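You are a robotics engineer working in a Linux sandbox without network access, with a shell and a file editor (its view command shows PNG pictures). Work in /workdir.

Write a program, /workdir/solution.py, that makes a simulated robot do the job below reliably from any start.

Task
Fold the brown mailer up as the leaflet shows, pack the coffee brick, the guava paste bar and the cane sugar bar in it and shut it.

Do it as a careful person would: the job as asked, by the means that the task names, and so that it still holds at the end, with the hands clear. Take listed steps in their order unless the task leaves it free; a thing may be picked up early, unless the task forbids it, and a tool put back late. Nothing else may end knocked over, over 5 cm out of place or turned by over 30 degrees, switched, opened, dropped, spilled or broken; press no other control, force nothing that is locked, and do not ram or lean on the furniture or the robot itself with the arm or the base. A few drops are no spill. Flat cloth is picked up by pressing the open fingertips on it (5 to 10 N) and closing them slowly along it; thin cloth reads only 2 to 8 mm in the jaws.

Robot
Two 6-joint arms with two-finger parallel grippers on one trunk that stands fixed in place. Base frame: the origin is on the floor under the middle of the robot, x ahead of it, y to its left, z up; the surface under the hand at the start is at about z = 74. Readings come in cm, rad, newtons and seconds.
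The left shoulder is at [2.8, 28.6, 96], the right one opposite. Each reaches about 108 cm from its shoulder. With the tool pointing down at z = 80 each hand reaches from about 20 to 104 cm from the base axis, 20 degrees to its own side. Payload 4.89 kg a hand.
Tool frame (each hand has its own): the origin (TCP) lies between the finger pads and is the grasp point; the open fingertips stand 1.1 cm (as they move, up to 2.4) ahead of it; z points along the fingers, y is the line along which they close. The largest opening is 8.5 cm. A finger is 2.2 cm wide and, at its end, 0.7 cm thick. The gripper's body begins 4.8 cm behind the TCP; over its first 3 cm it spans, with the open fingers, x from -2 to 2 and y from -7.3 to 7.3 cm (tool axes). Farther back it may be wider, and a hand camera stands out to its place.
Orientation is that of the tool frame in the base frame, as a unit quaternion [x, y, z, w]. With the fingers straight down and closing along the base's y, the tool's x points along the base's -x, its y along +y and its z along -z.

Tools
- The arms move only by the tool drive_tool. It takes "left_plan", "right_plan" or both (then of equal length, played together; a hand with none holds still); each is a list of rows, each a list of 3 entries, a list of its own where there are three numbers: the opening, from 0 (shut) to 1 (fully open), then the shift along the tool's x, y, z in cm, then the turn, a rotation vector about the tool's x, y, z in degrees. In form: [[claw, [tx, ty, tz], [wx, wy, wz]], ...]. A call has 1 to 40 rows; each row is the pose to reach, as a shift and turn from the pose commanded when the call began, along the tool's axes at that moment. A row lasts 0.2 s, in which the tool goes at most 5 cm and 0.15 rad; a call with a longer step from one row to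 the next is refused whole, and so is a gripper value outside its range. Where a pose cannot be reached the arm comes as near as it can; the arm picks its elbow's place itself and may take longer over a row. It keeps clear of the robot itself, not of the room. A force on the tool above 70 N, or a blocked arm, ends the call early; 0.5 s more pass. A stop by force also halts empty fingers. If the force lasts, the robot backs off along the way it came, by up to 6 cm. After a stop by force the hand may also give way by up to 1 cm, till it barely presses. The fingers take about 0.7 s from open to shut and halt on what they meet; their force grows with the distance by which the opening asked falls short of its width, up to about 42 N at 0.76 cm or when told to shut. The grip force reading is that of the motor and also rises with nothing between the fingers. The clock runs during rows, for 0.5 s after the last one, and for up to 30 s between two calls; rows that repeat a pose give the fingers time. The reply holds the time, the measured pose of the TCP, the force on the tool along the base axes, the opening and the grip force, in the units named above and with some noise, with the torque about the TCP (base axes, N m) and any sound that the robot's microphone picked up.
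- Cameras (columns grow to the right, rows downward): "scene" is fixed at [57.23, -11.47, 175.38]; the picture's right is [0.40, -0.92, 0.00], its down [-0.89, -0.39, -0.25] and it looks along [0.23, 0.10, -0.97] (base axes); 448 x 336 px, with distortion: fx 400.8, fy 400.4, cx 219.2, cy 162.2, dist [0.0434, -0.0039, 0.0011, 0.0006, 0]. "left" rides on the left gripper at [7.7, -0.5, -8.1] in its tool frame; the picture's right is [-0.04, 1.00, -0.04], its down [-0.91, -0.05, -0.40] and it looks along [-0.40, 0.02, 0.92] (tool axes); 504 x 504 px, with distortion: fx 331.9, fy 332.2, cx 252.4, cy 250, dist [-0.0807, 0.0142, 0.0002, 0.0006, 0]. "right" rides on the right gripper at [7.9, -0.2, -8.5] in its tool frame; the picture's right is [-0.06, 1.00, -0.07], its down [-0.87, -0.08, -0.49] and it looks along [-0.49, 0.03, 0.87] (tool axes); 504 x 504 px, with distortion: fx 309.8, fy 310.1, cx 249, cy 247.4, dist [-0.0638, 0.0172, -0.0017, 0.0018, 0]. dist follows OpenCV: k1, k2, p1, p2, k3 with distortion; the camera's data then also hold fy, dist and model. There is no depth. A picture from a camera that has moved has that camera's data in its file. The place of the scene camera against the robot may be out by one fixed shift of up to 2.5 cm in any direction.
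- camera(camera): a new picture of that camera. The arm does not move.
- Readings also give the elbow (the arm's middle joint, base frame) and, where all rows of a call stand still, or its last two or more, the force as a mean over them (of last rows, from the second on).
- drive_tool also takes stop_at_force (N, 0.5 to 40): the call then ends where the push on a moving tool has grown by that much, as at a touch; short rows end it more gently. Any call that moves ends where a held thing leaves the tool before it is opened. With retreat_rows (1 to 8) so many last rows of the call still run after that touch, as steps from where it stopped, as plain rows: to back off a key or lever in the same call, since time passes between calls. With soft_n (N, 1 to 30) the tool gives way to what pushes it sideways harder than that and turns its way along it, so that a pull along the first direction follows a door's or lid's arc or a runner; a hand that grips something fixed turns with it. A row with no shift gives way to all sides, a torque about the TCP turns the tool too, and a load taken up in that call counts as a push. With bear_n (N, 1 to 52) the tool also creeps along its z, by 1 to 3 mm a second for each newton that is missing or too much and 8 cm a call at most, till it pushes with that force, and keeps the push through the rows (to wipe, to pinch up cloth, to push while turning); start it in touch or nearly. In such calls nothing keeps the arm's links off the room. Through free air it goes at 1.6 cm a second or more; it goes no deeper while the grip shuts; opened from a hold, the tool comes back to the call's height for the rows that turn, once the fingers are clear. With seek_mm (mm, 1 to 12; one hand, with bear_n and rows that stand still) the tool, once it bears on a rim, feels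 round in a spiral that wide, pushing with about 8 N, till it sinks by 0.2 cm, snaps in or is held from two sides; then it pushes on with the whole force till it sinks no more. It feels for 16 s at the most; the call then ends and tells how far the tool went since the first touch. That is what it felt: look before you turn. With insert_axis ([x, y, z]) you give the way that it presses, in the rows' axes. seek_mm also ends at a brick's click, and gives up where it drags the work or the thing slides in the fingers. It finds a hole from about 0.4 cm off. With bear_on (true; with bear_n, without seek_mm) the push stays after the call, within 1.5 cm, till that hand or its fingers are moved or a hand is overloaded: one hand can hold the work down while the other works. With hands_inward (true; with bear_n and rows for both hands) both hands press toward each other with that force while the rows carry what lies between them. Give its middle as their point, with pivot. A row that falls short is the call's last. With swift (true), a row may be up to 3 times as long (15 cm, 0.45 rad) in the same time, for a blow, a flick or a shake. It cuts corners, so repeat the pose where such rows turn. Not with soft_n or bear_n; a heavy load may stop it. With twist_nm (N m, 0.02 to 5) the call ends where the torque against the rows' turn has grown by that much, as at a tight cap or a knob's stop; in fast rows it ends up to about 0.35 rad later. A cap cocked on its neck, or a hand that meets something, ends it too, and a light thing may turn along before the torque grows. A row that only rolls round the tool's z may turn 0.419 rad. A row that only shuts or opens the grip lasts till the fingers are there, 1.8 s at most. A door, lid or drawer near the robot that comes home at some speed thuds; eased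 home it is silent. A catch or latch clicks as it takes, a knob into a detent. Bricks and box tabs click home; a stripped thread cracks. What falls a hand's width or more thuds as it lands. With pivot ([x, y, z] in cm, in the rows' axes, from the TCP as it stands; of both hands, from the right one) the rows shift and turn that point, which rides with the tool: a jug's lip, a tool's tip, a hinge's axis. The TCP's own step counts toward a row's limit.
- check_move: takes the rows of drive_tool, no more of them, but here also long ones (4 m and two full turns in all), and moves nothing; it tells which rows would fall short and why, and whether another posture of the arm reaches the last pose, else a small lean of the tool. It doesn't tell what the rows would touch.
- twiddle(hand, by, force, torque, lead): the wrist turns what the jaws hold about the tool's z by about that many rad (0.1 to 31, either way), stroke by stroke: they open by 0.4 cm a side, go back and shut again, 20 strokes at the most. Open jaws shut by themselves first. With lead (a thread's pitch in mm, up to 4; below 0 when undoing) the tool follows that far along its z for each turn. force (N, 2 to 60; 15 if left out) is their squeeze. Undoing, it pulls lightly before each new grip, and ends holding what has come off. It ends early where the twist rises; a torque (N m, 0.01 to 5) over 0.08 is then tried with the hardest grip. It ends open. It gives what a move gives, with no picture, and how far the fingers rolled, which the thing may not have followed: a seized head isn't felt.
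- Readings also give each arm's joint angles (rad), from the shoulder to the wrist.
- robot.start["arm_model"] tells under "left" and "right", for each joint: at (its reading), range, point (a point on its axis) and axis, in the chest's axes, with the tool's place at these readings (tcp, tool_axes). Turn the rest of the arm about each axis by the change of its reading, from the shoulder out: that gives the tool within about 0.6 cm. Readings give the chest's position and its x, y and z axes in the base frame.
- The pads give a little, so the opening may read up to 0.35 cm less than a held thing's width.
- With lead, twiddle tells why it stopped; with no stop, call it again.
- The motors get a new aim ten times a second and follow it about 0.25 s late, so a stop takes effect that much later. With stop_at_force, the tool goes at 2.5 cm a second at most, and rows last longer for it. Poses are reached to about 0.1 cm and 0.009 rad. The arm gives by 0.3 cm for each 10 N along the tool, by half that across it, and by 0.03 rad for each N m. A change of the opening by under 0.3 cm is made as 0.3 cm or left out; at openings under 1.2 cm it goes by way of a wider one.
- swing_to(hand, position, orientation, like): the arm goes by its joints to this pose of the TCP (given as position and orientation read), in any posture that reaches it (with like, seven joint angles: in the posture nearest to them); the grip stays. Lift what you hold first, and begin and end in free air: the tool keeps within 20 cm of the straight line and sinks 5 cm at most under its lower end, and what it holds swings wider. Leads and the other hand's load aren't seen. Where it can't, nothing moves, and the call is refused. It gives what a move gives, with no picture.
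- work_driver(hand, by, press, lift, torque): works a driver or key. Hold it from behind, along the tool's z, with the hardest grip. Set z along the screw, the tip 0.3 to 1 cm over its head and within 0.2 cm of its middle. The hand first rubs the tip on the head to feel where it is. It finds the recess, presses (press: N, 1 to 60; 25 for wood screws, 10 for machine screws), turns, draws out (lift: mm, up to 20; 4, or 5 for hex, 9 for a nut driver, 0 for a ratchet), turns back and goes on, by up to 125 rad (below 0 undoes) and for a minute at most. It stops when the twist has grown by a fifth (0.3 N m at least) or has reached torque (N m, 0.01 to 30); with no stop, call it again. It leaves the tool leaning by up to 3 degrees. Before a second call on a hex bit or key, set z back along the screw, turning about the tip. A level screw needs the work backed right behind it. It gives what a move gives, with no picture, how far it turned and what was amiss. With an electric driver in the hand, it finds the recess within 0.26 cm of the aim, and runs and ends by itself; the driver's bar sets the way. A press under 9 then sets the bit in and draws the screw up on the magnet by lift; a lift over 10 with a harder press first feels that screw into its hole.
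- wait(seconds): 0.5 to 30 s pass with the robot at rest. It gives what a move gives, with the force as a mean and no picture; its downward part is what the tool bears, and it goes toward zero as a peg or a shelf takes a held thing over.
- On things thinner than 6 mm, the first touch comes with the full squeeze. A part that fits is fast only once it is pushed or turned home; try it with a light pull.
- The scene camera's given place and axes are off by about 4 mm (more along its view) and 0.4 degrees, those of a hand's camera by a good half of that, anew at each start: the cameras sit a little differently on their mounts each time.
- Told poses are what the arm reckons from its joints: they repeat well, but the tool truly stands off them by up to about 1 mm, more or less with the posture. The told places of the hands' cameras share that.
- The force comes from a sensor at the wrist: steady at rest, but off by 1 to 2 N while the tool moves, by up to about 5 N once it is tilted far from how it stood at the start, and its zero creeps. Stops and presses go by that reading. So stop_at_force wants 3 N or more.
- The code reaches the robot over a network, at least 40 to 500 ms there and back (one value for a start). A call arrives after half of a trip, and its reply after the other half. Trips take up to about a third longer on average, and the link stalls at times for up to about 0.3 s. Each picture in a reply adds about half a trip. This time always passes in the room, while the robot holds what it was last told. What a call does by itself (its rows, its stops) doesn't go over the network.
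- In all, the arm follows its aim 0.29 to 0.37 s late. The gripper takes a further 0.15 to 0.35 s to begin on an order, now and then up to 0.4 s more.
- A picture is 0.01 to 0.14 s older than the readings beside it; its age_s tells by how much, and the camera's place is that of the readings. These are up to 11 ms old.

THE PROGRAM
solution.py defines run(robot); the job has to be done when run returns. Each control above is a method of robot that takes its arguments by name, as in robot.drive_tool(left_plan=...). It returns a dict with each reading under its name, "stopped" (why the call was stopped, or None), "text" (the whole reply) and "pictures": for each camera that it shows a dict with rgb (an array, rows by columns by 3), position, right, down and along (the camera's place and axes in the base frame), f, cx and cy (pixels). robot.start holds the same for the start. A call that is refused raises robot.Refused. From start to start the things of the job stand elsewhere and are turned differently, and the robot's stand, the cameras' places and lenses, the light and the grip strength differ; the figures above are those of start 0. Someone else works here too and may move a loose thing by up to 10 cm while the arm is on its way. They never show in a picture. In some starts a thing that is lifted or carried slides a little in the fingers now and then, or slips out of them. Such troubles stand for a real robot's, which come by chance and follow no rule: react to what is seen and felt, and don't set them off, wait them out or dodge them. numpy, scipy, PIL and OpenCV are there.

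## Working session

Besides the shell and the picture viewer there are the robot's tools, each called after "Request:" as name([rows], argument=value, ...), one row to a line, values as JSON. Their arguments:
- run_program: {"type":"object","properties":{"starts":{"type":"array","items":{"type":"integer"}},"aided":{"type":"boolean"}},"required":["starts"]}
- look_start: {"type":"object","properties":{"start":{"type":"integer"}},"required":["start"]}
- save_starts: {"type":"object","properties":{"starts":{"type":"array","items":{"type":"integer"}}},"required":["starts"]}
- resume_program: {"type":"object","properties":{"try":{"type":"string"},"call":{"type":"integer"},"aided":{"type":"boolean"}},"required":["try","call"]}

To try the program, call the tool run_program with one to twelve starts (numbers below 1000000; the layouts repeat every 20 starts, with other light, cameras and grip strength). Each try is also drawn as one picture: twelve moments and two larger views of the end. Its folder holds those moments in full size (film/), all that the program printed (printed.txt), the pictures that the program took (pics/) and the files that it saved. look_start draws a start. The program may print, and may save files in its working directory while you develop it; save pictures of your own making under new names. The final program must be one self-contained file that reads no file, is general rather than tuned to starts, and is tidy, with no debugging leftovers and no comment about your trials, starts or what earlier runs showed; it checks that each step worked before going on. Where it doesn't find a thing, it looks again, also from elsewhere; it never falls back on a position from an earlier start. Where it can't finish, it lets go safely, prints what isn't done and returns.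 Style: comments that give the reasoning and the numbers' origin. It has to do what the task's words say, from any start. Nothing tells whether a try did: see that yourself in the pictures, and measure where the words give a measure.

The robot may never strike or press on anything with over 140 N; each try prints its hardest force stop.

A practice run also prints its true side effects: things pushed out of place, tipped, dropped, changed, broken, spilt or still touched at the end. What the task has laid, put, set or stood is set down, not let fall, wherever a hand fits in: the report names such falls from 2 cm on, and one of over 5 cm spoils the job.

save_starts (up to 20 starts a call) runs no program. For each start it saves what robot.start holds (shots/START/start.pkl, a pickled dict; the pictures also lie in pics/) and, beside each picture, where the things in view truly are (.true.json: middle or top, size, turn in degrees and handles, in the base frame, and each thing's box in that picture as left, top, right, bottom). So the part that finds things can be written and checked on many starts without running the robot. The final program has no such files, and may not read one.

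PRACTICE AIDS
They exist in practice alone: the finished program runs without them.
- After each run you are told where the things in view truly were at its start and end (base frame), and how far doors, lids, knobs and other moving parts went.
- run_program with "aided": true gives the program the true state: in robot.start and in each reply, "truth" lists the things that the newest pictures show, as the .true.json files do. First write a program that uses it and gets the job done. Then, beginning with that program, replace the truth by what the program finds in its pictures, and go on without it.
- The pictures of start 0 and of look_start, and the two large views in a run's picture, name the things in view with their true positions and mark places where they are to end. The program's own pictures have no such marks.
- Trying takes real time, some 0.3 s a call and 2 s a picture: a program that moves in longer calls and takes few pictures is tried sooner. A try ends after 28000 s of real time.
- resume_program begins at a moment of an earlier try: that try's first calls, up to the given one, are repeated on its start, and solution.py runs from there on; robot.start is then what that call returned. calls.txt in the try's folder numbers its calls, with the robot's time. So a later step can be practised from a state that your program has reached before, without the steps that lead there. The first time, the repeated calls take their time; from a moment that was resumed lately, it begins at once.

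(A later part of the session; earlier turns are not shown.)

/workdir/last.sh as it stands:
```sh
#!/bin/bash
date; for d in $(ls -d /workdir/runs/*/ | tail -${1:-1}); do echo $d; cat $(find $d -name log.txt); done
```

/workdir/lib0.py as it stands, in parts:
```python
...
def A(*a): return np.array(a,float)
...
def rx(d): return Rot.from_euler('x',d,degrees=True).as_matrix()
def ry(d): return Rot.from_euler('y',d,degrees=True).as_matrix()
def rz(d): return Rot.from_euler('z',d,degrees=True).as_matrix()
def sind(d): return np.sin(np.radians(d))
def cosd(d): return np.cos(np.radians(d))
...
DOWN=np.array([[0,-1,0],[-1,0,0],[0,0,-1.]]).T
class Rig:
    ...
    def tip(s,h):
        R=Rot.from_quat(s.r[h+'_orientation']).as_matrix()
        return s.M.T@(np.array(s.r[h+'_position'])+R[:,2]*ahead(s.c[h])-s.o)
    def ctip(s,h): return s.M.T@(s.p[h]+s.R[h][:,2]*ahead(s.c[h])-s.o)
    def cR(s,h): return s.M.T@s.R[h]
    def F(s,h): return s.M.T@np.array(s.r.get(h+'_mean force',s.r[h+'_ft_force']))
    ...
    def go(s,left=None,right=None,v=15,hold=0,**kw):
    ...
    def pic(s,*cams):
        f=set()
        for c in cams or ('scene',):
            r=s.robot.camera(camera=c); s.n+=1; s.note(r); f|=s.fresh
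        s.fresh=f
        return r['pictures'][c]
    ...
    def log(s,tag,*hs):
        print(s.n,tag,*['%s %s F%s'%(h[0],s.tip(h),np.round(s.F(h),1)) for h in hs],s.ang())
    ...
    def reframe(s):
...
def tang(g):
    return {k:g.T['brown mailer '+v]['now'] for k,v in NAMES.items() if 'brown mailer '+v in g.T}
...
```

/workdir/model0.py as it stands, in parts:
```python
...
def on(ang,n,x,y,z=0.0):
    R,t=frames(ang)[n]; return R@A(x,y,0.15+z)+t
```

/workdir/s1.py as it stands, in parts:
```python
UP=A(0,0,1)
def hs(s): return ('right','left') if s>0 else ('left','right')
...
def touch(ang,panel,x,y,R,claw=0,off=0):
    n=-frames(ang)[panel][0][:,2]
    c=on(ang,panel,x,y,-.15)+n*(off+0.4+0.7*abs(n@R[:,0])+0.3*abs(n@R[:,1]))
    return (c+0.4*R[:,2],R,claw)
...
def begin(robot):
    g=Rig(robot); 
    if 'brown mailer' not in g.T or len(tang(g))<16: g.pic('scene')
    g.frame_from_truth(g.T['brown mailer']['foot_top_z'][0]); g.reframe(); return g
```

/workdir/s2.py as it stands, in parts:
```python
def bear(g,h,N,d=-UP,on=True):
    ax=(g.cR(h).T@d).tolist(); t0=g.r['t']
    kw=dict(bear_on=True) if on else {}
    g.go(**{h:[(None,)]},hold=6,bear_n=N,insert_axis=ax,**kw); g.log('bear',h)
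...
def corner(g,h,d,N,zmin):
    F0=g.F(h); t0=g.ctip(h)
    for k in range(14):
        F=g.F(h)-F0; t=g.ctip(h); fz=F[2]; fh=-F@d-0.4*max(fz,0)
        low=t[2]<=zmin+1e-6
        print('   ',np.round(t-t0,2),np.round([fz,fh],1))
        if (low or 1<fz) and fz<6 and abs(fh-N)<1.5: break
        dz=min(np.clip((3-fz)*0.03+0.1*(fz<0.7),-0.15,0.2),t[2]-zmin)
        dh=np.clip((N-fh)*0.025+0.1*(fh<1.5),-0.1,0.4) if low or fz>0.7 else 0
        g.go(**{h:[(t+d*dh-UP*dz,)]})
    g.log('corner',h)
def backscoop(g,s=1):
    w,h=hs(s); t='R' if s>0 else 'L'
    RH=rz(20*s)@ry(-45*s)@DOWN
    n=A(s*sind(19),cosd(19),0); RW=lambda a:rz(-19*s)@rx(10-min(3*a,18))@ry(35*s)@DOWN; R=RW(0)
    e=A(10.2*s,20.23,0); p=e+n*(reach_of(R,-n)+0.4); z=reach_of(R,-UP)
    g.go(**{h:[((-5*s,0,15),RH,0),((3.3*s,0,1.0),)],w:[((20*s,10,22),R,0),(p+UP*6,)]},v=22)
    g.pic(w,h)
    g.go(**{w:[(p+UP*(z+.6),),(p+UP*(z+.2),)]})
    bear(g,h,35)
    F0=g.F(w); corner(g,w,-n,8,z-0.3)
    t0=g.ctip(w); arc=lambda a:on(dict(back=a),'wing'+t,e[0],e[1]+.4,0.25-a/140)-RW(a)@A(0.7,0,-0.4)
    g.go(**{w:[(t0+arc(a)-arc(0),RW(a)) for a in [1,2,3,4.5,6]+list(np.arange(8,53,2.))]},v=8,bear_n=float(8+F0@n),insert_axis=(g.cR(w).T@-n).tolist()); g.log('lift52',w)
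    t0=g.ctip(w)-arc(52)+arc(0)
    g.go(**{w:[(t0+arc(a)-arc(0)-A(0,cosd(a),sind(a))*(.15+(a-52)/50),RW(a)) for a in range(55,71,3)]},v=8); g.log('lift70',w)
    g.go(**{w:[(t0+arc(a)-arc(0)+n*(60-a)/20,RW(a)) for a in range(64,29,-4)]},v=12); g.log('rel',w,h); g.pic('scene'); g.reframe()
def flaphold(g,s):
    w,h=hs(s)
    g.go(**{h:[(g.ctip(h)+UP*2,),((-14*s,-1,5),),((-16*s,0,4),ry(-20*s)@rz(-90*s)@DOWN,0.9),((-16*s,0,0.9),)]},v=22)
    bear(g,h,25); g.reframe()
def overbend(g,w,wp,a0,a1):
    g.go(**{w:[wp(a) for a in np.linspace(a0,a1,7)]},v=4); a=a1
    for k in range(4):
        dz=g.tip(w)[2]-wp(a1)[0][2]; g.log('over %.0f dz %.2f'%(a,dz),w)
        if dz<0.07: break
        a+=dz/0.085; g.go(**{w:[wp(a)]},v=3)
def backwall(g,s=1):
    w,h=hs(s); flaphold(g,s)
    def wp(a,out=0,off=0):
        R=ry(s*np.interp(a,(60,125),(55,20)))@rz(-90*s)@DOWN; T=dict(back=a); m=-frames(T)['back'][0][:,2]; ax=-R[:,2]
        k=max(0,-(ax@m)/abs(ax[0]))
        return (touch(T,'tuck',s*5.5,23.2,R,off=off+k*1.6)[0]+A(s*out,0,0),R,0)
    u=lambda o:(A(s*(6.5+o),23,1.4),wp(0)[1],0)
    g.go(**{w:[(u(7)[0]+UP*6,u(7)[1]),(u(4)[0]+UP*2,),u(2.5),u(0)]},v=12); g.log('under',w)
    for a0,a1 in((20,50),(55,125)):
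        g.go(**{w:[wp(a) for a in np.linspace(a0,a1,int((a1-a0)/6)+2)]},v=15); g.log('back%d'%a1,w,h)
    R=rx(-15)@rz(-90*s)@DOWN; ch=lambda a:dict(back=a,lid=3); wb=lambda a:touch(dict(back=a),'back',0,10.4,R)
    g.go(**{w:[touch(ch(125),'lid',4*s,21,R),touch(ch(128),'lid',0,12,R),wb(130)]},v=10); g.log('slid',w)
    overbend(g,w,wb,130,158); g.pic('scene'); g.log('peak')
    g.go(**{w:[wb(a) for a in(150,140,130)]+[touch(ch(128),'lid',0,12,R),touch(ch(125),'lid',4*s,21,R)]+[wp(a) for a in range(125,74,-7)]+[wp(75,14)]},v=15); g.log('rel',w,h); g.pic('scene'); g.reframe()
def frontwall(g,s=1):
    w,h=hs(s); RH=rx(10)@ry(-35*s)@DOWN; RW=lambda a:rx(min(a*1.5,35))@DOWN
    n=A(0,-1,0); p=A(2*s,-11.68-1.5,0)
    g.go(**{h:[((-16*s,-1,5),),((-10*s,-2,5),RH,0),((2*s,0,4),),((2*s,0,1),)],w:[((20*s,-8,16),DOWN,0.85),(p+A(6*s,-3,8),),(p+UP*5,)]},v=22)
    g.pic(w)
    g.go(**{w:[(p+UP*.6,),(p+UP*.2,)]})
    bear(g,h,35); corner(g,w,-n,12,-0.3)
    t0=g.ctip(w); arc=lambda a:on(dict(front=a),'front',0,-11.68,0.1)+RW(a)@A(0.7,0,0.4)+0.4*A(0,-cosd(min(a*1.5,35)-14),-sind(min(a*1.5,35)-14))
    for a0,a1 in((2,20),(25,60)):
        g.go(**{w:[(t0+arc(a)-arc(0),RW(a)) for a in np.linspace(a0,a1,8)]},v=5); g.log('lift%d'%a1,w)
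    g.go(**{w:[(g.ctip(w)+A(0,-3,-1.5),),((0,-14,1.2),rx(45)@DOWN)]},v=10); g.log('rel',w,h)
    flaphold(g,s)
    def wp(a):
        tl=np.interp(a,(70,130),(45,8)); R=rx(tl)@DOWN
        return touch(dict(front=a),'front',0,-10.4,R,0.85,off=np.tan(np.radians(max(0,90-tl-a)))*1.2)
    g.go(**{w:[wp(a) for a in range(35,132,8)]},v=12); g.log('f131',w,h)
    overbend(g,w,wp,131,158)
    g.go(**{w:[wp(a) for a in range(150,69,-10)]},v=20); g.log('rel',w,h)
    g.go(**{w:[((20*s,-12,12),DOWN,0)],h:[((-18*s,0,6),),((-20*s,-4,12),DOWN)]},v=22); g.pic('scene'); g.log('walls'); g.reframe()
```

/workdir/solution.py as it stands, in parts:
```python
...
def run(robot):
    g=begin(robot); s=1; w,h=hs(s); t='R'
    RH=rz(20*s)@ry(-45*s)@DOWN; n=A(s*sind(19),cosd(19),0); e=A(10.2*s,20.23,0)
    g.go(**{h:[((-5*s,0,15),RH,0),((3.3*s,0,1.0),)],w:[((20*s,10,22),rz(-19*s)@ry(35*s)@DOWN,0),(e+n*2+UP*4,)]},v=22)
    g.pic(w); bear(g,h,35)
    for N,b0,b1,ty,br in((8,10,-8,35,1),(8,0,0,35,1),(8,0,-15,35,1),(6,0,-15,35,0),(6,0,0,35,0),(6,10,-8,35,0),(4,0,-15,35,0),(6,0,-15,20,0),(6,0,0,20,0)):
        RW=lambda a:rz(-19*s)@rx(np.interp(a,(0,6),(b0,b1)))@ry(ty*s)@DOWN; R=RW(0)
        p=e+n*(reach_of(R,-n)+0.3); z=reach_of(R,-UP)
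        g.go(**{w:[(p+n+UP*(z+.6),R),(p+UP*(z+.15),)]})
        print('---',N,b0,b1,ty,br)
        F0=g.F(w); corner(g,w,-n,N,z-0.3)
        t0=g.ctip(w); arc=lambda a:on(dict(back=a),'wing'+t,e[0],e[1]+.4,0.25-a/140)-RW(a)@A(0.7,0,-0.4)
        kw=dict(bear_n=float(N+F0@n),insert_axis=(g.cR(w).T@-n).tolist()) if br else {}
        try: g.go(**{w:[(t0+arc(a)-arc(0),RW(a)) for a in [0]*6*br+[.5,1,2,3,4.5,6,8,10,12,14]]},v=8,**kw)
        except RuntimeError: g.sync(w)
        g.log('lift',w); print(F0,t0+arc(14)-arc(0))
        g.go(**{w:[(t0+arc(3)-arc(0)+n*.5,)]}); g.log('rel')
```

```bash
cd /workdir
python3 - <<'E'
s=open('s2.py').read()
s=s.replace("[1,2,3,4.5,6]+list(np.arange(8,53,2.))","[0]*6+[.5,1,2,3,4.5,6]+list(np.arange(8,53,2.))").replace("bear_n=float(8+F0@n),","bear_n=float(8.5+F0@n),bear_on=True,")
s=s.replace("(N-fh)*0.025+0.1*(fh<1.5)","(N-fh)*0.014+0.2*(fh<1.5)").replace("abs(fh-N)<1.5","abs(fh-N)<2.5")
a=s.index("def overbend"); b=s.index("def backwall")
s=s[:a]+'''def overbend(g,w,n,R,c,a1):
    sg=1 if n=='back' else -1
    wp=lambda a:touch({n:a},n,0,sg*(5.15-4.1/cosd(a)),R,c)
    g.go(**{w:[wp(a) for a in np.linspace(138,a1+4,7)]},v=4)
    for k in range(4):
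        dz=g.tip(w)[2]-wp(a1)[0][2]; g.log('over dz %.2f'%(dz),w)
        if dz<0.1: break
        g.go(**{w:[(g.ctip(w)-UP*dz*0.8,)]},v=3)
'''+s[b:]
s=s.replace("overbend(g,w,wb,130,158)","overbend(g,w,'back',R,0,158)").replace("overbend(g,w,wp,131,158)","overbend(g,w,'front',rx(8)@DOWN,0.85,158)")
s+='''
def grab(g,s):
    w,h=hs(s); R=ry(-15*s)@rz(-90*s)@DOWN
    g.go(**{h:[((-8*s,-6,11),R,0.5),((-4.5*s,-5.3,8),),((-3.5*s,-5.15,3.0),)]},v=15)
    g.go(**{h:[(None,None,c) for c in np.linspace(.45,0,6)]},hold=3); g.log('grab %.2f'%g.r[h+'_finger_gap'],h)
    g.go(**{h:[(g.ctip(h)-UP*.4,)]}); g.log('down',h); g.reframe()
def ears(g,s):
    w,h=hs(s); t='R' if s>0 else 'L'
    for e,sg,n in(('bear',1,'back'),('fear',-1,'front')):
        T=dict(front=90,back=88)
        def wp(a,d=(0,0,0),y=6.5):
            R=rx(15*(sg>0)*np.clip((a+20)/60,0,1))@ry(s*np.interp(a,(50,110),(52,45)))@DOWN
            return (touch({**T,e+t:a},e+t,s*12.7,sg*y,R)[0]+d,R,0)
        g.go(**{w:[wp(-45,(8*s,1*sg,6)),wp(-45,(4*s,1.5*sg,0.5))]},v=20)
        g.go(**{w:[wp(-45,(0,1.5*sg,0.5))]+[wp(a,y=7.2) for a in range(-40,91,10)]},v=8); g.log(e+'90',w)
        g.go(**{w:[wp(a,y=7.2-(a-90)/100) for a in range(95,166,10)]},v=12); g.log(e+'165',w)
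        g.go(**{w:[wp(a) for a in range(155,59,-10)]+[wp(60,(4*s,0,3))]},v=20); g.log('rel',w,h); g.reframe()
def setlid(g,s,a=87):
    w,h=hs(s); R=ry(35*s)@rz(-90*s)@DOWN; p=on(dict(back=a),'tuck',5*s,24.5)
    g.go(**{w:[((20*s,2,12),),(p+A(10*s,0,6),R,1),(p+A(3.5*s,0,5),),(p,)]},v=20)
    g.go(**{w:[(None,None,c) for c in(.8,.6,.4,.2,.06,.06,.06,.06,.5,.8,.8)]+[(p+A(3.5*s,0,5),),(p+A(15*s,-3,5),)]}); g.pic('scene'); g.log('setlid',w)
def side(g,s):
    w,h=hs(s); t='R' if s>0 else 'L'; y=-1
    RW=lambda tl,tw=-90:rx(5)@ry(s*tl)@rz(tw*s)@DOWN
    piv=A(-22.85*s if abs(tang(g)['outer'+'RL'[s>0]])<20 else -9.4*s,0,0); t0,R0=g.ctip(h),g.cR(h); tb=np.degrees(5/abs(22.85*s-piv[0]))
    tilt=lambda b:(piv+ry(-s*b)@(t0+UP*.4-piv),ry(-s*b)@R0)
    g.go(**{h:[tilt(b) for b in np.linspace(0,tb,5)],w:[((27*s,y,8),RW(55),0),((25*s,y,2.5),)]},v=20); g.log('tilted',h)
    g.go(**{w:[((20.5*s,y,2.0),)]},v=8); g.log('under',w,h)
    def wp(o,p,tl,d=3.5,tw=-90):
        T={'outer'+t:o,'top'+t:max(p/2,p-10),'inner'+t:min(p/2,10)}
        return touch(T,'inner'+t,s*(16.51+d),y,RW(tl,tw),off=np.tan(np.radians(max(0,90-tl-o-p)))*(6.5-d))
    g.go(**{h:[tilt(b) for b in np.linspace(tb,0,8)]+[(t0,R0)]},v=8); g.log('lowered',w,h); g.reframe()
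    for a0,a1 in((20,50),(55,90)):
        g.go(**{w:[wp(a,8,np.interp(a,(25,70),(55,20)),4.5) for a in np.linspace(a0,a1,7)]},v=10); g.log('outer%d'%a1,w,h)
    g.go(**{w:[wp(90,p,20,4.5,tw) for p,tw in zip(np.linspace(10,62,13),np.linspace(-90,0,13))]},v=8); g.log('p62',w)
def roll(g,s):
    w,h=hs(s); t='R' if s>0 else 'L'; y=-1
    def wp(p,op=1):
        tp=np.interp(p,(62,140,150,180),(52,130,130,60))
        c=on({'outer'+t:90,'top'+t:tp,'inner'+t:p-tp},'inner'+t,s*21.0,y,-.15); tl=np.interp(p,(90,170),(20,0))
        gap=op*min(6,(9.5-s*c[0])/cosd(tl)+max(0,90-p)/20)
        return (c+gap/2*A(s*cosd(tl),0,-sind(tl)),rx(5)@ry(s*tl)@DOWN,gap/8.5)
    g.go(**{w:[wp(62,o) for o in np.linspace(0,1,10)]},v=5); g.log('open',w)
    p0=62
    for p1 in(90,120,140,155,165,172,180):
        g.go(**{w:[wp(p) for p in np.linspace(p0,p1,8)]},v=5); g.log('p%d gap %.2f grip %.1f'%(p1,g.r[w+'_finger_gap'],g.r[w+'_grasp_force']),w); p0=p1
    g.go(**{w:[(None,None,0.03)]},hold=3); g.log('squeeze gap %.2f'%g.r[w+'_finger_gap'],w)
    g.go(**{w:[(None,None,0.4)]},hold=3); g.log('opened',w)
    g.pic(h,'scene')
'''
open('s2.py','w').write(s)
E
cat > e1.py <<'E'
def run(robot):
    g=begin(robot); backscoop(g)
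    if tang(g)['back']<8: return
    backwall(g); frontwall(g); grab(g,1); ears(g,1); setlid(g,1); side(g,1); roll(g,1)
E
cat lib0.py model0.py s1.py s2.py e1.py > solution.py
```

```text
(no output)
```

Request:
run_program(starts=[14], aided=true)

```text
start 14: the program ran to its end; ended at 28 s after 18 calls; force stops 0; side effects: gift box is still touched; picture: runs/029_start14/film.png
truly, at the start (base frame, cm): brown mailer middle [68.0, 2.1, 73.2], turned -95.0 degrees; coffee brick middle [85.0, 18.3, 74.0], turned 41.0 degrees; brown mailer inside top [68.4, 2.0, 73.4], turned -95.0 degrees; guava paste bar middle [83.6, -21.0, 73.9], turned 179.0 degrees; cane sugar bar middle [73.4, -32.5, 74.0], turned 46.0 degrees; brown mailer left front ear middle [60.8, 14.0, 73.2], turned to -0.0 degrees (shut 90.0, open 0.0); brown mailer left inner wall middle [69.7, 21.7, 73.2], turned to -0.0 degrees (shut 90.0, open 0.0); brown mailer left wall top middle [69.4, 18.2, 73.2], turned to -0.0 degrees (shut 90.0, open 0.0); brown mailer left outer wall middle [69.1, 14.6, 73.2], turned to -0.0 degrees (shut 90.0, open 0.0); brown mailer front wall middle [59.6, 2.8, 73.2], turned to 0.0 degrees (shut 90.0, open 0.0); brown mailer left back ear middle [77.2, 12.5, 73.2], turned to 0.0 degrees (shut 90.0, open 0.0); brown mailer right inner wall middle [66.2, -17.5, 73.2], turned to -0.0 degrees (shut 90.0, open 0.0); brown mailer right front ear middle [58.7, -8.4, 73.2], turned to -0.0 degrees (shut 90.0, open 0.0); brown mailer right wall top middle [66.5, -14.1, 73.2], turned to -0.0 degrees (shut 90.0, open 0.0); brown mailer right outer wall middle [66.8, -10.5, 73.2], turned to -0.0 degrees (shut 90.0, open 0.0); brown mailer back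 wall middle [76.3, 1.3, 73.2], turned to -0.0 degrees (shut 90.0, open 0.0)
truly, at the end (base frame, cm): brown mailer middle [68.0, 2.1, 73.2], turned -95.0 degrees; coffee brick middle [85.0, 18.3, 74.0], turned 41.0 degrees; brown mailer inside top [68.4, 2.0, 73.4], turned -95.0 degrees; guava paste bar middle [83.6, -21.0, 73.9], turned 179.0 degrees; cane sugar bar middle [73.4, -32.5, 74.0], turned 46.0 degrees; brown mailer front wall middle [59.7, 2.8, 73.2], turned to 0.0 degrees (shut 90.0, open 0.0); brown mailer back wall middle [76.4, 1.3, 73.2], turned to 0.4 degrees (shut 90.0, open 0.0); brown mailer right lid wing middle [83.6, -10.0, 73.3], turned to 0.4 degrees (shut 90.0, open 0.0); brown mailer right outer wall middle [66.8, -10.5, 73.2], turned to 0.0 degrees (shut 90.0, open 0.0); brown mailer right front ear middle [58.7, -8.4, 73.2], turned to 0.0 degrees (shut 90.0, open 0.0); brown mailer right back ear middle [75.2, -9.9, 73.2], turned to -0.0 degrees (shut 90.0, open 0.0); brown mailer left outer wall middle [69.1, 14.6, 73.2], turned to 0.0 degrees (shut 90.0, open 0.0); brown mailer right wall top middle [66.5, -14.1, 73.2], turned to -0.0 degrees (shut 90.0, open 0.0); brown mailer left front ear middle [60.8, 14.0, 73.2], turned to 0.0 degrees (shut 90.0, open 0.0); brown mailer lid middle [84.6, 0.5, 73.2], turned to -0.7 degrees (shut 90.0, open 0.0); brown mailer left back ear middle [77.2, 12.5, 73.2], turned to 0.0 degrees (shut 90.0, open 0.0)
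truly, parts that move: brown mailer left front ear turns from 90 (shut) to 0 (open) degrees: -0 at the start, -0 to -0 on the way, 0 at the end; brown mailer left inner wall turns from 90 (shut) to 0 (open) degrees: -0 at the start, -0 to -0 on the way, -0 at the end; brown mailer left wall top turns from 90 (shut) to 0 (open) degrees: -0 at the start, -0 to -0 on the way, -0 at the end; brown mailer left outer wall turns from 90 (shut) to 0 (open) degrees: -0 at the start, -0 to -0 on the way, 0 at the end; brown mailer front wall turns from 90 (shut) to 0 (open) degrees: 0 at the start, 0 to 0 on the way, 0 at the end; brown mailer left back ear turns from 90 (shut) to 0 (open) degrees: 0 at the start, 0 to 0 on the way, 0 at the end; brown mailer right inner wall turns from 90 (shut) to 0 (open) degrees: -0 at the start, -0 to -0 on the way, -0 at the end; brown mailer right front ear turns from 90 (shut) to 0 (open) degrees: -0 at the start, -0 to -0 on the way, 0 at the end
```

```bash
cd /workdir && ./last.sh | grep -v "^    " | cut -c1-200
```

```text
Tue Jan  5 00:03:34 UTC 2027
/workdir/runs/029_start14/
6 bear l 3.35 -0.03 0.60 F 0.5 -5.1 26.2 M[0.1 0.  0.1] y-95 t0
14 corner r 10.59 21.27 0.40 F 2.1 11.0 2.8 
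15 lift52 r 9.63 12.55 12.69 F 0.7 1.1 0.4 lid=-0.7 M[0.  0.  0.1] y-95 t0
16 lift70 r 9.53 8.12 14.63 F 0.3 0.5 0.2 
17 rel r 9.95 17.21 8.86 F 0.2 0.7 0.5 l 3.32 -0.01 0.59 F 0.0 -6.0 33.8 
```

```bash
cd /workdir
python3 - <<'E'
s=open('s2.py').read()
a=s.index("    g.go(**{w:[(t0+arc(a)-arc(0),RW(a)) for a in [0]*6"); b=s.index("    g.go(**{w:[(t0+arc(a)-arc(0)+n*(60-a)/20")
s=s[:a]+'''    u=0; a0=0; N=9
    for a1 in(14,22,30,38,48,60,70):
        du=np.clip((np.interp(a1,(38,60),(10,6))-N)*0.015,-0.03,0.1)+0.03*(a1>15)
        g.go(**{w:[(t0+arc(a)-arc(0)-rx(a)@n*(u+du*min(1,3*(a-a0)/(a1-a0))),RW(a)) for a in np.arange(a0+2,a1+1,2.)]},v=8); u+=du; a0=a1
        N=(g.F(w)-F0)@rx(a1)@n; g.log('lift%d u %.2f N %.1f'%(a1,u,N),w)
'''+s[b:]
open('s2.py','w').write(s)
E
cat lib0.py model0.py s1.py s2.py e1.py > solution.py
```

```text
(no output)
```

Request:
run_program(starts=[14], aided=true)

```text
start 14: the program ran to its end; ended at 27 s after 19 calls; force stops 0; side effects: gift box is still touched; picture: runs/030_start14/film.png
truly, at the start (base frame, cm): brown mailer middle [68.0, 2.1, 73.2], turned -95.0 degrees; coffee brick middle [85.0, 18.3, 74.0], turned 41.0 degrees; brown mailer inside top [68.4, 2.0, 73.4], turned -95.0 degrees; guava paste bar middle [83.6, -21.0, 73.9], turned 179.0 degrees; cane sugar bar middle [73.4, -32.5, 74.0], turned 46.0 degrees; brown mailer left front ear middle [60.8, 14.0, 73.2], turned to -0.0 degrees (shut 90.0, open 0.0); brown mailer left inner wall middle [69.7, 21.7, 73.2], turned to -0.0 degrees (shut 90.0, open 0.0); brown mailer left wall top middle [69.4, 18.2, 73.2], turned to -0.0 degrees (shut 90.0, open 0.0); brown mailer left outer wall middle [69.1, 14.6, 73.2], turned to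 -0.0 degrees (shut 90.0, open 0.0); brown mailer front wall middle [59.6, 2.8, 73.2], turned to 0.0 degrees (shut 90.0, open 0.0); brown mailer left back ear middle [77.2, 12.5, 73.2], turned to 0.0 degrees (shut 90.0, open 0.0); brown mailer right inner wall middle [66.2, -17.5, 73.2], turned to -0.0 degrees (shut 90.0, open 0.0); brown mailer right front ear middle [58.7, -8.4, 73.2], turned to -0.0 degrees (shut 90.0, open 0.0); brown mailer right wall top middle [66.5, -14.1, 73.2], turned to -0.0 degrees (shut 90.0, open 0.0); brown mailer right outer wall middle [66.8, -10.5, 73.2], turned to -0.0 degrees (shut 90.0, open 0.0); brown mailer back wall middle [76.3, 1.3, 73.2], turned to -0.0 degrees (shut 90.0, open 0.0)
truly, at the end (base frame, cm): brown mailer middle [68.0, 2.0, 73.2], turned -95.0 degrees; coffee brick middle [85.0, 18.3, 74.0], turned 41.0 degrees; brown mailer inside top [68.4, 2.0, 73.4], turned -95.0 degrees; guava paste bar middle [83.6, -21.0, 73.9], turned 179.0 degrees; cane sugar bar middle [73.4, -32.5, 74.0], turned 46.0 degrees; brown mailer front wall middle [59.7, 2.8, 73.2], turned to 0.0 degrees (shut 90.0, open 0.0); brown mailer back wall middle [76.4, 1.3, 73.2], turned to 0.0 degrees (shut 90.0, open 0.0); brown mailer right lid wing middle [83.6, -10.0, 73.3], turned to 1.3 degrees (shut 90.0, open 0.0); brown mailer right outer wall middle [66.9, -10.5, 73.2], turned to 0.0 degrees (shut 90.0, open 0.0); brown mailer right front ear middle [58.8, -8.4, 73.2], turned to 0.0 degrees (shut 90.0, open 0.0); brown mailer right back ear middle [75.2, -9.9, 73.2], turned to 0.0 degrees (shut 90.0, open 0.0); brown mailer left outer wall middle [69.1, 14.6, 73.2], turned to 0.0 degrees (shut 90.0, open 0.0); brown mailer right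 wall top middle [66.5, -14.1, 73.2], turned to -0.0 degrees (shut 90.0, open 0.0); brown mailer left front ear middle [60.8, 14.0, 73.2], turned to 0.0 degrees (shut 90.0, open 0.0); brown mailer left back ear middle [77.2, 12.5, 73.2], turned to 0.0 degrees (shut 90.0, open 0.0); brown mailer lid middle [84.6, 0.5, 73.2], turned to -0.0 degrees (shut 90.0, open 0.0)
truly, parts that move: brown mailer left front ear turns from 90 (shut) to 0 (open) degrees: -0 at the start, -0 to -0 on the way, 0 at the end; brown mailer left inner wall turns from 90 (shut) to 0 (open) degrees: -0 at the start, -0 to -0 on the way, -0 at the end; brown mailer left wall top turns from 90 (shut) to 0 (open) degrees: -0 at the start, -0 to -0 on the way, -0 at the end; brown mailer left outer wall turns from 90 (shut) to 0 (open) degrees: -0 at the start, -0 to -0 on the way, 0 at the end; brown mailer front wall turns from 90 (shut) to 0 (open) degrees: 0 at the start, 0 to 0 on the way, 0 at the end; brown mailer left back ear turns from 90 (shut) to 0 (open) degrees: 0 at the start, 0 to 0 on the way, 0 at the end; brown mailer right inner wall turns from 90 (shut) to 0 (open) degrees: -0 at the start, -0 to -0 on the way, -0 at the end; brown mailer right front ear turns from 90 (shut) to 0 (open) degrees: -0 at the start, -0 to -0 on the way, 0 at the end
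```

```bash
cd /workdir && ./last.sh | grep -v "^    " | cut -c1-200
```

```text
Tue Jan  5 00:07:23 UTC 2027
/workdir/runs/030_start14/
6 bear l 3.35 -0.03 0.60 F 0.5 -5.1 26.2 M[0.1 0.  0.1] y-95 t0
10 corner r 10.61 21.26 0.43 F 2.4 7.8 3.4 
11 lift14 u 0.01 N -1.8 r 10.40 20.41 3.72 F 0.2 -0.1 0.4 wingR=1.3
12 lift22 u 0.15 N -1.1 r 10.39 19.66 5.61 F 0.2 0.7 0.6 
13 lift30 u 0.28 N -1.0 r 10.38 18.67 7.44 F 0.2 1.3 0.0 
14 lift38 u 0.41 N -1.4 r 10.29 17.35 9.08 F 0.1 0.8 0.2 
15 lift48 u 0.54 N -1.4 r 10.31 15.58 10.84 F -0.3 0.8 0.5 
16 lift60 u 0.67 N -0.9 r 10.21 13.03 12.55 F 0.3 1.2 0.6 
17 lift70 u 0.80 N -0.8 r 10.22 10.73 13.54 F 0.9 0.7 0.8 
18 rel r 10.93 19.88 8.04 F 0.5 -0.6 1.0 l 3.35 0.00 0.60 F 1.6 -5.6 33.6 
```

```bash
cd /workdir && python3 - <<'E'
s=open('s2.py').read()
s=s.replace("rx(10-min(3*a,18))","rx(4)").replace("corner(g,w,-n,8,z-0.3)","corner(g,w,-n,10,z-0.3)").replace("for a in np.arange(a0+2,a1+1,2.)]","for a in [.3,.7,1.3]*(a0==0)+list(np.arange(a0+2,a1+1,2.))]").replace("0.25-a/140","0.25-a/180")
open('s2.py','w').write(s)
E
cat lib0.py model0.py s1.py s2.py e1.py > solution.py
```

```text
(no output)
```

Request:
run_program(starts=[14], aided=true)

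```text
start 14: the program ran to its end; ended at 29 s after 20 calls; force stops 0; side effects: gift box is still touched; picture: runs/031_start14/film.png
truly, at the start (base frame, cm): brown mailer middle [68.0, 2.1, 73.2], turned -95.0 degrees; coffee brick middle [85.0, 18.3, 74.0], turned 41.0 degrees; brown mailer inside top [68.4, 2.0, 73.4], turned -95.0 degrees; guava paste bar middle [83.6, -21.0, 73.9], turned 179.0 degrees; cane sugar bar middle [73.4, -32.5, 74.0], turned 46.0 degrees; brown mailer left front ear middle [60.8, 14.0, 73.2], turned to -0.0 degrees (shut 90.0, open 0.0); brown mailer left inner wall middle [69.7, 21.7, 73.2], turned to -0.0 degrees (shut 90.0, open 0.0); brown mailer left wall top middle [69.4, 18.2, 73.2], turned to -0.0 degrees (shut 90.0, open 0.0); brown mailer left outer wall middle [69.1, 14.6, 73.2], turned to -0.0 degrees (shut 90.0, open 0.0); brown mailer front wall middle [59.6, 2.8, 73.2], turned to 0.0 degrees (shut 90.0, open 0.0); brown mailer left back ear middle [77.2, 12.5, 73.2], turned to 0.0 degrees (shut 90.0, open 0.0); brown mailer right inner wall middle [66.2, -17.5, 73.2], turned to -0.0 degrees (shut 90.0, open 0.0); brown mailer right front ear middle [58.7, -8.4, 73.2], turned to -0.0 degrees (shut 90.0, open 0.0); brown mailer right wall top middle [66.5, -14.1, 73.2], turned to -0.0 degrees (shut 90.0, open 0.0); brown mailer right outer wall middle [66.8, -10.5, 73.2], turned to -0.0 degrees (shut 90.0, open 0.0); brown mailer back wall middle [76.3, 1.3, 73.2], turned to -0.0 degrees (shut 90.0, open 0.0)
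truly, at the end (base frame, cm): brown mailer middle [68.0, 2.1, 73.2], turned -95.0 degrees; coffee brick middle [85.0, 18.3, 74.0], turned 41.0 degrees; brown mailer inside top [68.4, 2.0, 73.4], turned -95.0 degrees; guava paste bar middle [83.6, -21.0, 73.9], turned 179.0 degrees; cane sugar bar middle [73.4, -32.5, 74.0], turned 46.0 degrees; brown mailer front wall middle [59.7, 2.8, 73.2], turned to 0.0 degrees (shut 90.0, open 0.0); brown mailer back wall middle [76.4, 1.3, 73.2], turned to -0.0 degrees (shut 90.0, open 0.0); brown mailer right lid wing middle [83.6, -10.0, 73.3], turned to -0.0 degrees (shut 90.0, open 0.0); brown mailer right outer wall middle [66.9, -10.5, 73.2], turned to 0.0 degrees (shut 90.0, open 0.0); brown mailer right front ear middle [58.8, -8.4, 73.2], turned to 0.0 degrees (shut 90.0, open 0.0); brown mailer right back ear middle [75.2, -9.9, 73.2], turned to 0.0 degrees (shut 90.0, open 0.0); brown mailer left outer wall middle [69.1, 14.6, 73.2], turned to 0.0 degrees (shut 90.0, open 0.0); brown mailer right wall top middle [66.5, -14.1, 73.2], turned to -0.0 degrees (shut 90.0, open 0.0); brown mailer left front ear middle [60.8, 14.0, 73.2], turned to 0.0 degrees (shut 90.0, open 0.0); brown mailer left back ear middle [77.2, 12.5, 73.2], turned to 0.0 degrees (shut 90.0, open 0.0); brown mailer lid middle [84.6, 0.5, 73.3], turned to 0.4 degrees (shut 90.0, open 0.0)
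truly, parts that move: brown mailer left front ear turns from 90 (shut) to 0 (open) degrees: -0 at the start, -0 to -0 on the way, 0 at the end; brown mailer left inner wall turns from 90 (shut) to 0 (open) degrees: -0 at the start, -0 to -0 on the way, -0 at the end; brown mailer left wall top turns from 90 (shut) to 0 (open) degrees: -0 at the start, -0 to -0 on the way, -0 at the end; brown mailer left outer wall turns from 90 (shut) to 0 (open) degrees: -0 at the start, -0 to -0 on the way, 0 at the end; brown mailer front wall turns from 90 (shut) to 0 (open) degrees: 0 at the start, 0 to 0 on the way, 0 at the end; brown mailer left back ear turns from 90 (shut) to 0 (open) degrees: 0 at the start, 0 to 0 on the way, 0 at the end; brown mailer right inner wall turns from 90 (shut) to 0 (open) degrees: -0 at the start, -0 to -0 on the way, -0 at the end; brown mailer right front ear turns from 90 (shut) to 0 (open) degrees: -0 at the start, -0 to -0 on the way, 0 at the end
```

```bash
cd /workdir && ./last.sh | grep -v "^    " | cut -c1-200
```

```text
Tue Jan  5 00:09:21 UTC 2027
/workdir/runs/031_start14/
6 bear l 3.34 -0.02 0.61 F 0.5 -5.0 26.1 M[0.1 0.  0.1] y-95 t0
11 corner r 10.62 21.28 0.30 F 3.0 9.6 3.4 
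12 lift14 u 0.01 N 8.5 r 10.60 20.76 3.82 F 1.9 10.0 2.3 back=7.6 lid=8.9 wingR=6.1 M[0.  0.  0.1] y-95 t0
13 lift22 u 0.07 N -0.4 r 10.45 19.74 5.74 F 0.7 1.3 0.4 back=-0 lid=0.4 wingR=-0
14 lift30 u 0.20 N -1.3 r 10.37 18.67 7.63 F 0.2 0.8 -0.2 
15 lift38 u 0.33 N -0.6 r 10.33 17.43 9.25 F 0.6 0.9 0.9 
16 lift48 u 0.46 N -0.8 r 10.27 15.57 11.06 F 1.1 0.4 0.9 
17 lift60 u 0.59 N -0.7 r 10.21 13.03 12.78 F 0.1 1.2 0.7 
18 lift70 u 0.72 N -0.6 r 10.18 10.65 13.75 F 0.3 1.0 0.9 
19 rel r 10.92 19.96 8.17 F 1.1 0.1 2.1 l 3.32 -0.00 0.60 F 1.0 -5.3 33.4 
```

```bash
cd /workdir
python3 - <<'E'
s=open('s2.py').read()
a=s.index("def backscoop"); b=s.index("def flaphold")
s=s[:a]+'''def scoop(g,s=1):
    w,h=hs(s); RH=rz(-20*s)@ry(-45*s)@rz(90*s)@DOWN; RW=lambda a:rx(min(a*1.5,35))@DOWN
    n=A(0,-1,0); p=A(0,-11.68-1.5,0)
    g.go(**{h:[((-5*s,8,15),RH,0),((0,8,4),),((0,8,1.3),)],w:[((20*s,-8,20),DOWN,0.85),(p+A(6*s,-3,8),),(p+UP*5,)]},v=22)
    g.pic(w,h)
    g.go(**{w:[(p+UP*.6,),(p+UP*.2,)]})
    bear(g,h,38); corner(g,w,-n,12,-0.3)
    t0=g.ctip(w)
    def arc(a):
        b=min(a*1.5,35)-14
        return on(dict(front=a),'front',0,-11.68+max(0,a-65)/35,0.1)+RW(a)@A(0.7,0,0.4)+0.4*A(0,-cosd(b),-sind(b))
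    g.go(**{w:[(t0+arc(a)-arc(0),RW(a)) for a in [.5,1.5,3,5,7.5]+list(range(10,101,5))]},v=8); g.log('lift',w)
    g.go(**{w:[(t0+arc(a)-arc(0),RW(a)) for a in(90,80,70,60)]+[((0,-12,5),),((0,-11,9),)]},v=15); g.log('rel',w,h); g.reframe()
def baseup(g,s=1):
    w,h=hs(s); R=ry(15*s)@rz(90*s)@DOWN
    g.go(**{w:[((5*s,-8,9),R,1),((3.5*s,-8,2.8),)]},v=15)
    g.go(**{w:[((3.5*s,-5.15-2.85*c,2.8),R,c) for c in np.linspace(.9,0,10)]},hold=3); g.log('grab %.2f'%g.r[w+'_finger_gap'],w)
    wp=lambda a:(A(3.5*s,5.15-10.3*cosd(a),10.3*sind(a))+rx(a/10)@A(0,0,2.8),rx(a/10)@R)
    g.go(**{w:[wp(a) for a in range(3,31,3)]}); g.log('base30',w,h)
    g.go(**{w:[wp(a) for a in range(35,71,5)]}); g.log('base70',w,h)
    g.go(**{w:[wp(a) for a in range(65,29,-5)]})
    g.go(**{h:[(g.ctip(h)+UP*2,),((-25*s,9,8),),((-27*s,0,12),)]},v=22)
    g.go(**{w:[wp(a) for a in range(25,-1,-5)]}); g.log('down',w); g.pic('scene'); g.reframe()
'''+s[b:]
s=s.replace("g.go(**{h:[(g.ctip(h)+UP*2,),((-14*s,-1,5),),((-16*s,0,4),","g.go(**{h:[((-17*s,0,4),")
a=s.index("    u=lambda o:"); b=s.index("    R=rx(-15)@rz(-90*s)@DOWN")
s=s[:a]+'''    g.go(**{w:[((3.5*s,-5.15-3.5*c,2.8),None,c) for c in np.linspace(.1,1,6)]+[((5*s,-8.6,9),)]}); g.log('let go',h)
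    u=lambda o:(A(s*(5.5+o),22,3.5),wp(0)[1],0)
    g.go(**{w:[((20*s,0,12),ry(25*s)@DOWN,0),(u(14)[0]+UP*6,u(7)[1]),(u(5)[0]+A(0,1,1),),u(0)]},v=20); g.log('under',w)
    for a0,a1 in((25,50),(55,125)):
        g.go(**{w:[wp(a) for a in np.linspace(a0,a1,int((a1-a0)/6)+2)]},v=15); g.log('back%d'%a1,w,h)
'''+s[b:]
a=s.index("    w,h=hs(s); RH=rx(10)@ry(-35*s)"); b=s.index("    def wp(a):\n        tl=")
s=s[:a]+'''    w,h=hs(s)
    g.go(**{w:[((20*s,-8,16),DOWN,0.85),((3*s,-15,8),rx(35)@DOWN),((0,-14,1.2),rx(45)@DOWN)]},v=22)
'''+s[b:]
open('s2.py','w').write(s)
E
cat > e1.py <<'E'
def run(robot):
    g=begin(robot); scoop(g)
    if tang(g)['front']<30: return
    baseup(g); backwall(g); frontwall(g); grab(g,1); ears(g,1); setlid(g,1); side(g,1); roll(g,1)
E
cat lib0.py model0.py s1.py s2.py e1.py > solution.py
```

```text
(no output)
```

Request:
run_program(starts=[14], aided=true)

```text
start 14: the program ran to its end; ended at 27 s after 19 calls; force stops 0; side effects: gift box back is still touched; picture: runs/032_start14/film.png
truly, at the start (base frame, cm): brown mailer middle [68.0, 2.1, 73.2], turned -95.0 degrees; coffee brick middle [85.0, 18.3, 74.0], turned 41.0 degrees; brown mailer inside top [68.4, 2.0, 73.4], turned -95.0 degrees; guava paste bar middle [83.6, -21.0, 73.9], turned 179.0 degrees; cane sugar bar middle [73.4, -32.5, 74.0], turned 46.0 degrees; brown mailer left front ear middle [60.8, 14.0, 73.2], turned to -0.0 degrees (shut 90.0, open 0.0); brown mailer left inner wall middle [69.7, 21.7, 73.2], turned to -0.0 degrees (shut 90.0, open 0.0); brown mailer left wall top middle [69.4, 18.2, 73.2], turned to -0.0 degrees (shut 90.0, open 0.0); brown mailer left outer wall middle [69.1, 14.6, 73.2], turned to -0.0 degrees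 (shut 90.0, open 0.0); brown mailer front wall middle [59.6, 2.8, 73.2], turned to 0.0 degrees (shut 90.0, open 0.0); brown mailer left back ear middle [77.2, 12.5, 73.2], turned to 0.0 degrees (shut 90.0, open 0.0); brown mailer right inner wall middle [66.2, -17.5, 73.2], turned to -0.0 degrees (shut 90.0, open 0.0); brown mailer right front ear middle [58.7, -8.4, 73.2], turned to -0.0 degrees (shut 90.0, open 0.0); brown mailer right wall top middle [66.5, -14.1, 73.2], turned to -0.0 degrees (shut 90.0, open 0.0); brown mailer right outer wall middle [66.8, -10.5, 73.2], turned to -0.0 degrees (shut 90.0, open 0.0); brown mailer back wall middle [76.3, 1.3, 73.2], turned to -0.0 degrees (shut 90.0, open 0.0)
truly, at the end (base frame, cm): brown mailer middle [69.2, 2.1, 73.9], turned -95.0 degrees; coffee brick middle [85.0, 18.3, 74.0], turned 41.0 degrees; brown mailer inside top [69.6, 2.0, 74.0], turned -95.0 degrees; guava paste bar middle [83.6, -21.0, 73.9], turned 179.0 degrees; cane sugar bar middle [73.4, -32.5, 74.0], turned 46.0 degrees; brown mailer back wall middle [77.6, 1.3, 73.2], turned to 7.9 degrees (shut 90.0, open 0.0); brown mailer lid middle [85.7, 0.6, 73.2], turned to 0.3 degrees (shut 90.0, open 0.0); brown mailer front wall middle [61.2, 2.8, 75.8], turned to 14.1 degrees (shut 90.0, open 0.0); brown mailer left back ear middle [78.4, 12.6, 73.2], turned to 0.5 degrees (shut 90.0, open 0.0); brown mailer left lid wing middle [86.7, 11.1, 73.2], turned to 0.1 degrees (shut 90.0, open 0.0); brown mailer right back ear middle [76.4, -9.9, 73.2], turned to 0.4 degrees (shut 90.0, open 0.0); brown mailer left outer wall middle [70.4, 14.6, 74.0], turned to 1.9 degrees (shut 90.0, open 0.0); brown mailer right front ear middle [60.3, -8.4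, 75.8], turned to -0.0 degrees (shut 90.0, open 0.0); brown mailer left front ear middle [62.3, 14.0, 75.8], turned to -0.0 degrees (shut 90.0, open 0.0); brown mailer right lid wing middle [84.8, -9.9, 73.2], turned to 0.1 degrees (shut 90.0, open 0.0); brown mailer tuck flap middle [93.6, -0.1, 73.3], turned to -0.0 degrees (shut 90.0, open 0.0)
truly, parts that move: brown mailer left front ear turns from 90 (shut) to 0 (open) degrees: -0 at the start, -0 to -0 on the way, -0 at the end; brown mailer left inner wall turns from 90 (shut) to 0 (open) degrees: -0 at the start, -0 to -0 on the way, -0 at the end; brown mailer left wall top turns from 90 (shut) to 0 (open) degrees: -0 at the start, -0 to -0 on the way, -0 at the end; brown mailer left outer wall turns from 90 (shut) to 0 (open) degrees: -0 at the start, -0 to 4.1 on the way, 1.9 at the end; brown mailer front wall turns from 90 (shut) to 0 (open) degrees: 0 at the start, 0 to 34.6 on the way, 14.1 at the end; brown mailer left back ear turns from 90 (shut) to 0 (open) degrees: 0 at the start, 0 to 0.5 on the way, 0.5 at the end; brown mailer right inner wall turns from 90 (shut) to 0 (open) degrees: -0 at the start, -0 to -0 on the way, -0 at the end; brown mailer right front ear turns from 90 (shut) to 0 (open) degrees: -0 at the start, -0 to -0 on the way, -0 at the end
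```

```bash
cd /workdir && ./last.sh | grep -v "^    " | cut -c1-200
```

```text
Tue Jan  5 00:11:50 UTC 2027
/workdir/runs/032_start14/
6 bear l 0.03 7.97 0.97 F 0.6 -9.1 28.6 M[0.  0.  0.1] y-95 t0
16 corner r -0.03 -12.57 -0.08 F 0.4 -11.7 5.1 M[-0.   0.2  0.1] y-95 t0
17 lift r -0.16 -5.64 5.44 F 4.0 -41.9 19.0 front=34.6 back=22.1 outerR=4.1 outerL=4.1 M[-0.1  1.5  2.1] y-95 t22
resume stopped in row 5 (right hand): t
19 rel r -0.01 -11.03 8.97 F 0.4 0.3 0.4 l -0.14 8.89 0.95 F 1.4 12.2 39.1 front=14.1 back=7.9 outerL=1.9 M[-0.1  1.2  0.8] y-95 t8
```

```bash
cd /workdir && python3 - <<'E'
s=open('s2.py').read()
s=s.replace("[((-5*s,8,15),RH,0),((0,8,4),),((0,8,1.3),)]","[((-5*s,3,15),RH,0),((0,1,4),),((0,1,1.3),)]")
s=s.replace("    g.go(**{w:[((5*s,-8,9),R,1),((3.5*s,-8,2.8),)]},v=15)\n","    g.go(**{h:[(g.ctip(h)+UP*2,),((0,8,2),),((0,8,1.3),)]}); bear(g,h,38)\n    g.go(**{w:[((5*s,-8,9),R,1),((3.5*s,-8,2.8),)]},v=15)\n")
open('s2.py','w').write(s)
E
cat lib0.py model0.py s1.py s2.py e1.py > solution.py
```

```text
(no output)
```

Request:
run_program(starts=[14], aided=true)

```text
start 14: the program ran to its end; ended at 200 s after 85 calls; force stops 0; side effects: gift box front is still touched; picture: runs/033_start14/film.png
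truly, at the start (base frame, cm): brown mailer middle [68.0, 2.1, 73.2], turned -95.0 degrees; coffee brick middle [85.0, 18.3, 74.0], turned 41.0 degrees; brown mailer inside top [68.4, 2.0, 73.4], turned -95.0 degrees; guava paste bar middle [83.6, -21.0, 73.9], turned 179.0 degrees; cane sugar bar middle [73.4, -32.5, 74.0], turned 46.0 degrees; brown mailer left front ear middle [60.8, 14.0, 73.2], turned to -0.0 degrees (shut 90.0, open 0.0); brown mailer left inner wall middle [69.7, 21.7, 73.2], turned to -0.0 degrees (shut 90.0, open 0.0); brown mailer left wall top middle [69.4, 18.2, 73.2], turned to -0.0 degrees (shut 90.0, open 0.0); brown mailer left outer wall middle [69.1, 14.6, 73.2], turned to -0.0 degrees (shut 90.0, open 0.0); brown mailer front wall middle [59.6, 2.8, 73.2], turned to 0.0 degrees (shut 90.0, open 0.0); brown mailer left back ear middle [77.2, 12.5, 73.2], turned to 0.0 degrees (shut 90.0, open 0.0); brown mailer right inner wall middle [66.2, -17.5, 73.2], turned to -0.0 degrees (shut 90.0, open 0.0); brown mailer right front ear middle [58.7, -8.4, 73.2], turned to -0.0 degrees (shut 90.0, open 0.0); brown mailer right wall top middle [66.5, -14.1, 73.2], turned to -0.0 degrees (shut 90.0, open 0.0); brown mailer right outer wall middle [66.8, -10.5, 73.2], turned to -0.0 degrees (shut 90.0, open 0.0); brown mailer back wall middle [76.3, 1.3, 73.2], turned to -0.0 degrees (shut 90.0, open 0.0)
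truly, at the end (base frame, cm): brown mailer middle [69.0, 1.7, 73.2], turned -95.0 degrees; coffee brick middle [85.0, 18.3, 74.0], turned 41.0 degrees; brown mailer inside top [69.4, 1.6, 73.4], turned -95.0 degrees; guava paste bar middle [83.6, -21.0, 73.9], turned 179.0 degrees; cane sugar bar middle [73.4, -32.5, 74.0], turned 46.0 degrees; brown mailer right inner wall middle [68.3, -6.9, 76.7], turned to 101.0 degrees (shut 90.0, open 0.0); brown mailer right outer wall middle [68.2, -7.6, 76.5], turned to 89.7 degrees (shut 90.0, open 0.0); brown mailer right front ear middle [65.4, -7.1, 76.3], turned to 89.5 degrees (shut 90.0, open 0.0); brown mailer right wall top middle [68.2, -7.3, 79.8], turned to 78.2 degrees (shut 90.0, open 0.0); brown mailer front wall middle [63.9, 2.1, 76.4], turned to 89.8 degrees (shut 90.0, open 0.0); brown mailer right back ear middle [71.4, -7.6, 76.5], turned to 89.4 degrees (shut 90.0, open 0.0); brown mailer left front ear middle [63.9, 13.2, 76.3], turned to -23.6 degrees (shut 90.0, open 0.0); brown mailer right lid wing middle [74.1, -9.4, 84.7], turned to 0.0 degrees (shut 90.0, open 0.0); brown mailer left outer wall middle [70.1, 14.2, 73.3], turned to 0.8 degrees (shut 90.0, open 0.0); brown mailer back wall middle [74.4, 1.2, 76.5], turned to 85.3 degrees (shut 90.0, open 0.0); brown mailer lid middle [75.0, 1.2, 84.7], turned to 1.2 degrees (shut 90.0, open 0.0)
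truly, parts that move: brown mailer left front ear turns from 90 (shut) to 0 (open) degrees: -0 at the start, -48.9 to 0.6 on the way, -23.6 at the end; brown mailer left inner wall turns from 90 (shut) to 0 (open) degrees: -0 at the start, -0 to 2 on the way, 0.3 at the end; brown mailer left wall top turns from 90 (shut) to 0 (open) degrees: -0 at the start, -1.6 to 2.1 on the way, 1 at the end; brown mailer left outer wall turns from 90 (shut) to 0 (open) degrees: -0 at the start, -0 to 3.9 on the way, 0.8 at the end; brown mailer front wall turns from 90 (shut) to 0 (open) degrees: 0 at the start, 0 to 155.4 on the way, 89.8 at the end; brown mailer left back ear turns from 90 (shut) to 0 (open) degrees: 0 at the start, -46.5 to 0.8 on the way, -22.6 at the end; brown mailer right inner wall turns from 90 (shut) to 0 (open) degrees: -0 at the start, -0 to 109.6 on the way, 101 at the end; brown mailer right front ear turns from 90 (shut) to 0 (open) degrees: -0 at the start, -48.9 to 167.2 on the way, 89.5 at the end
```

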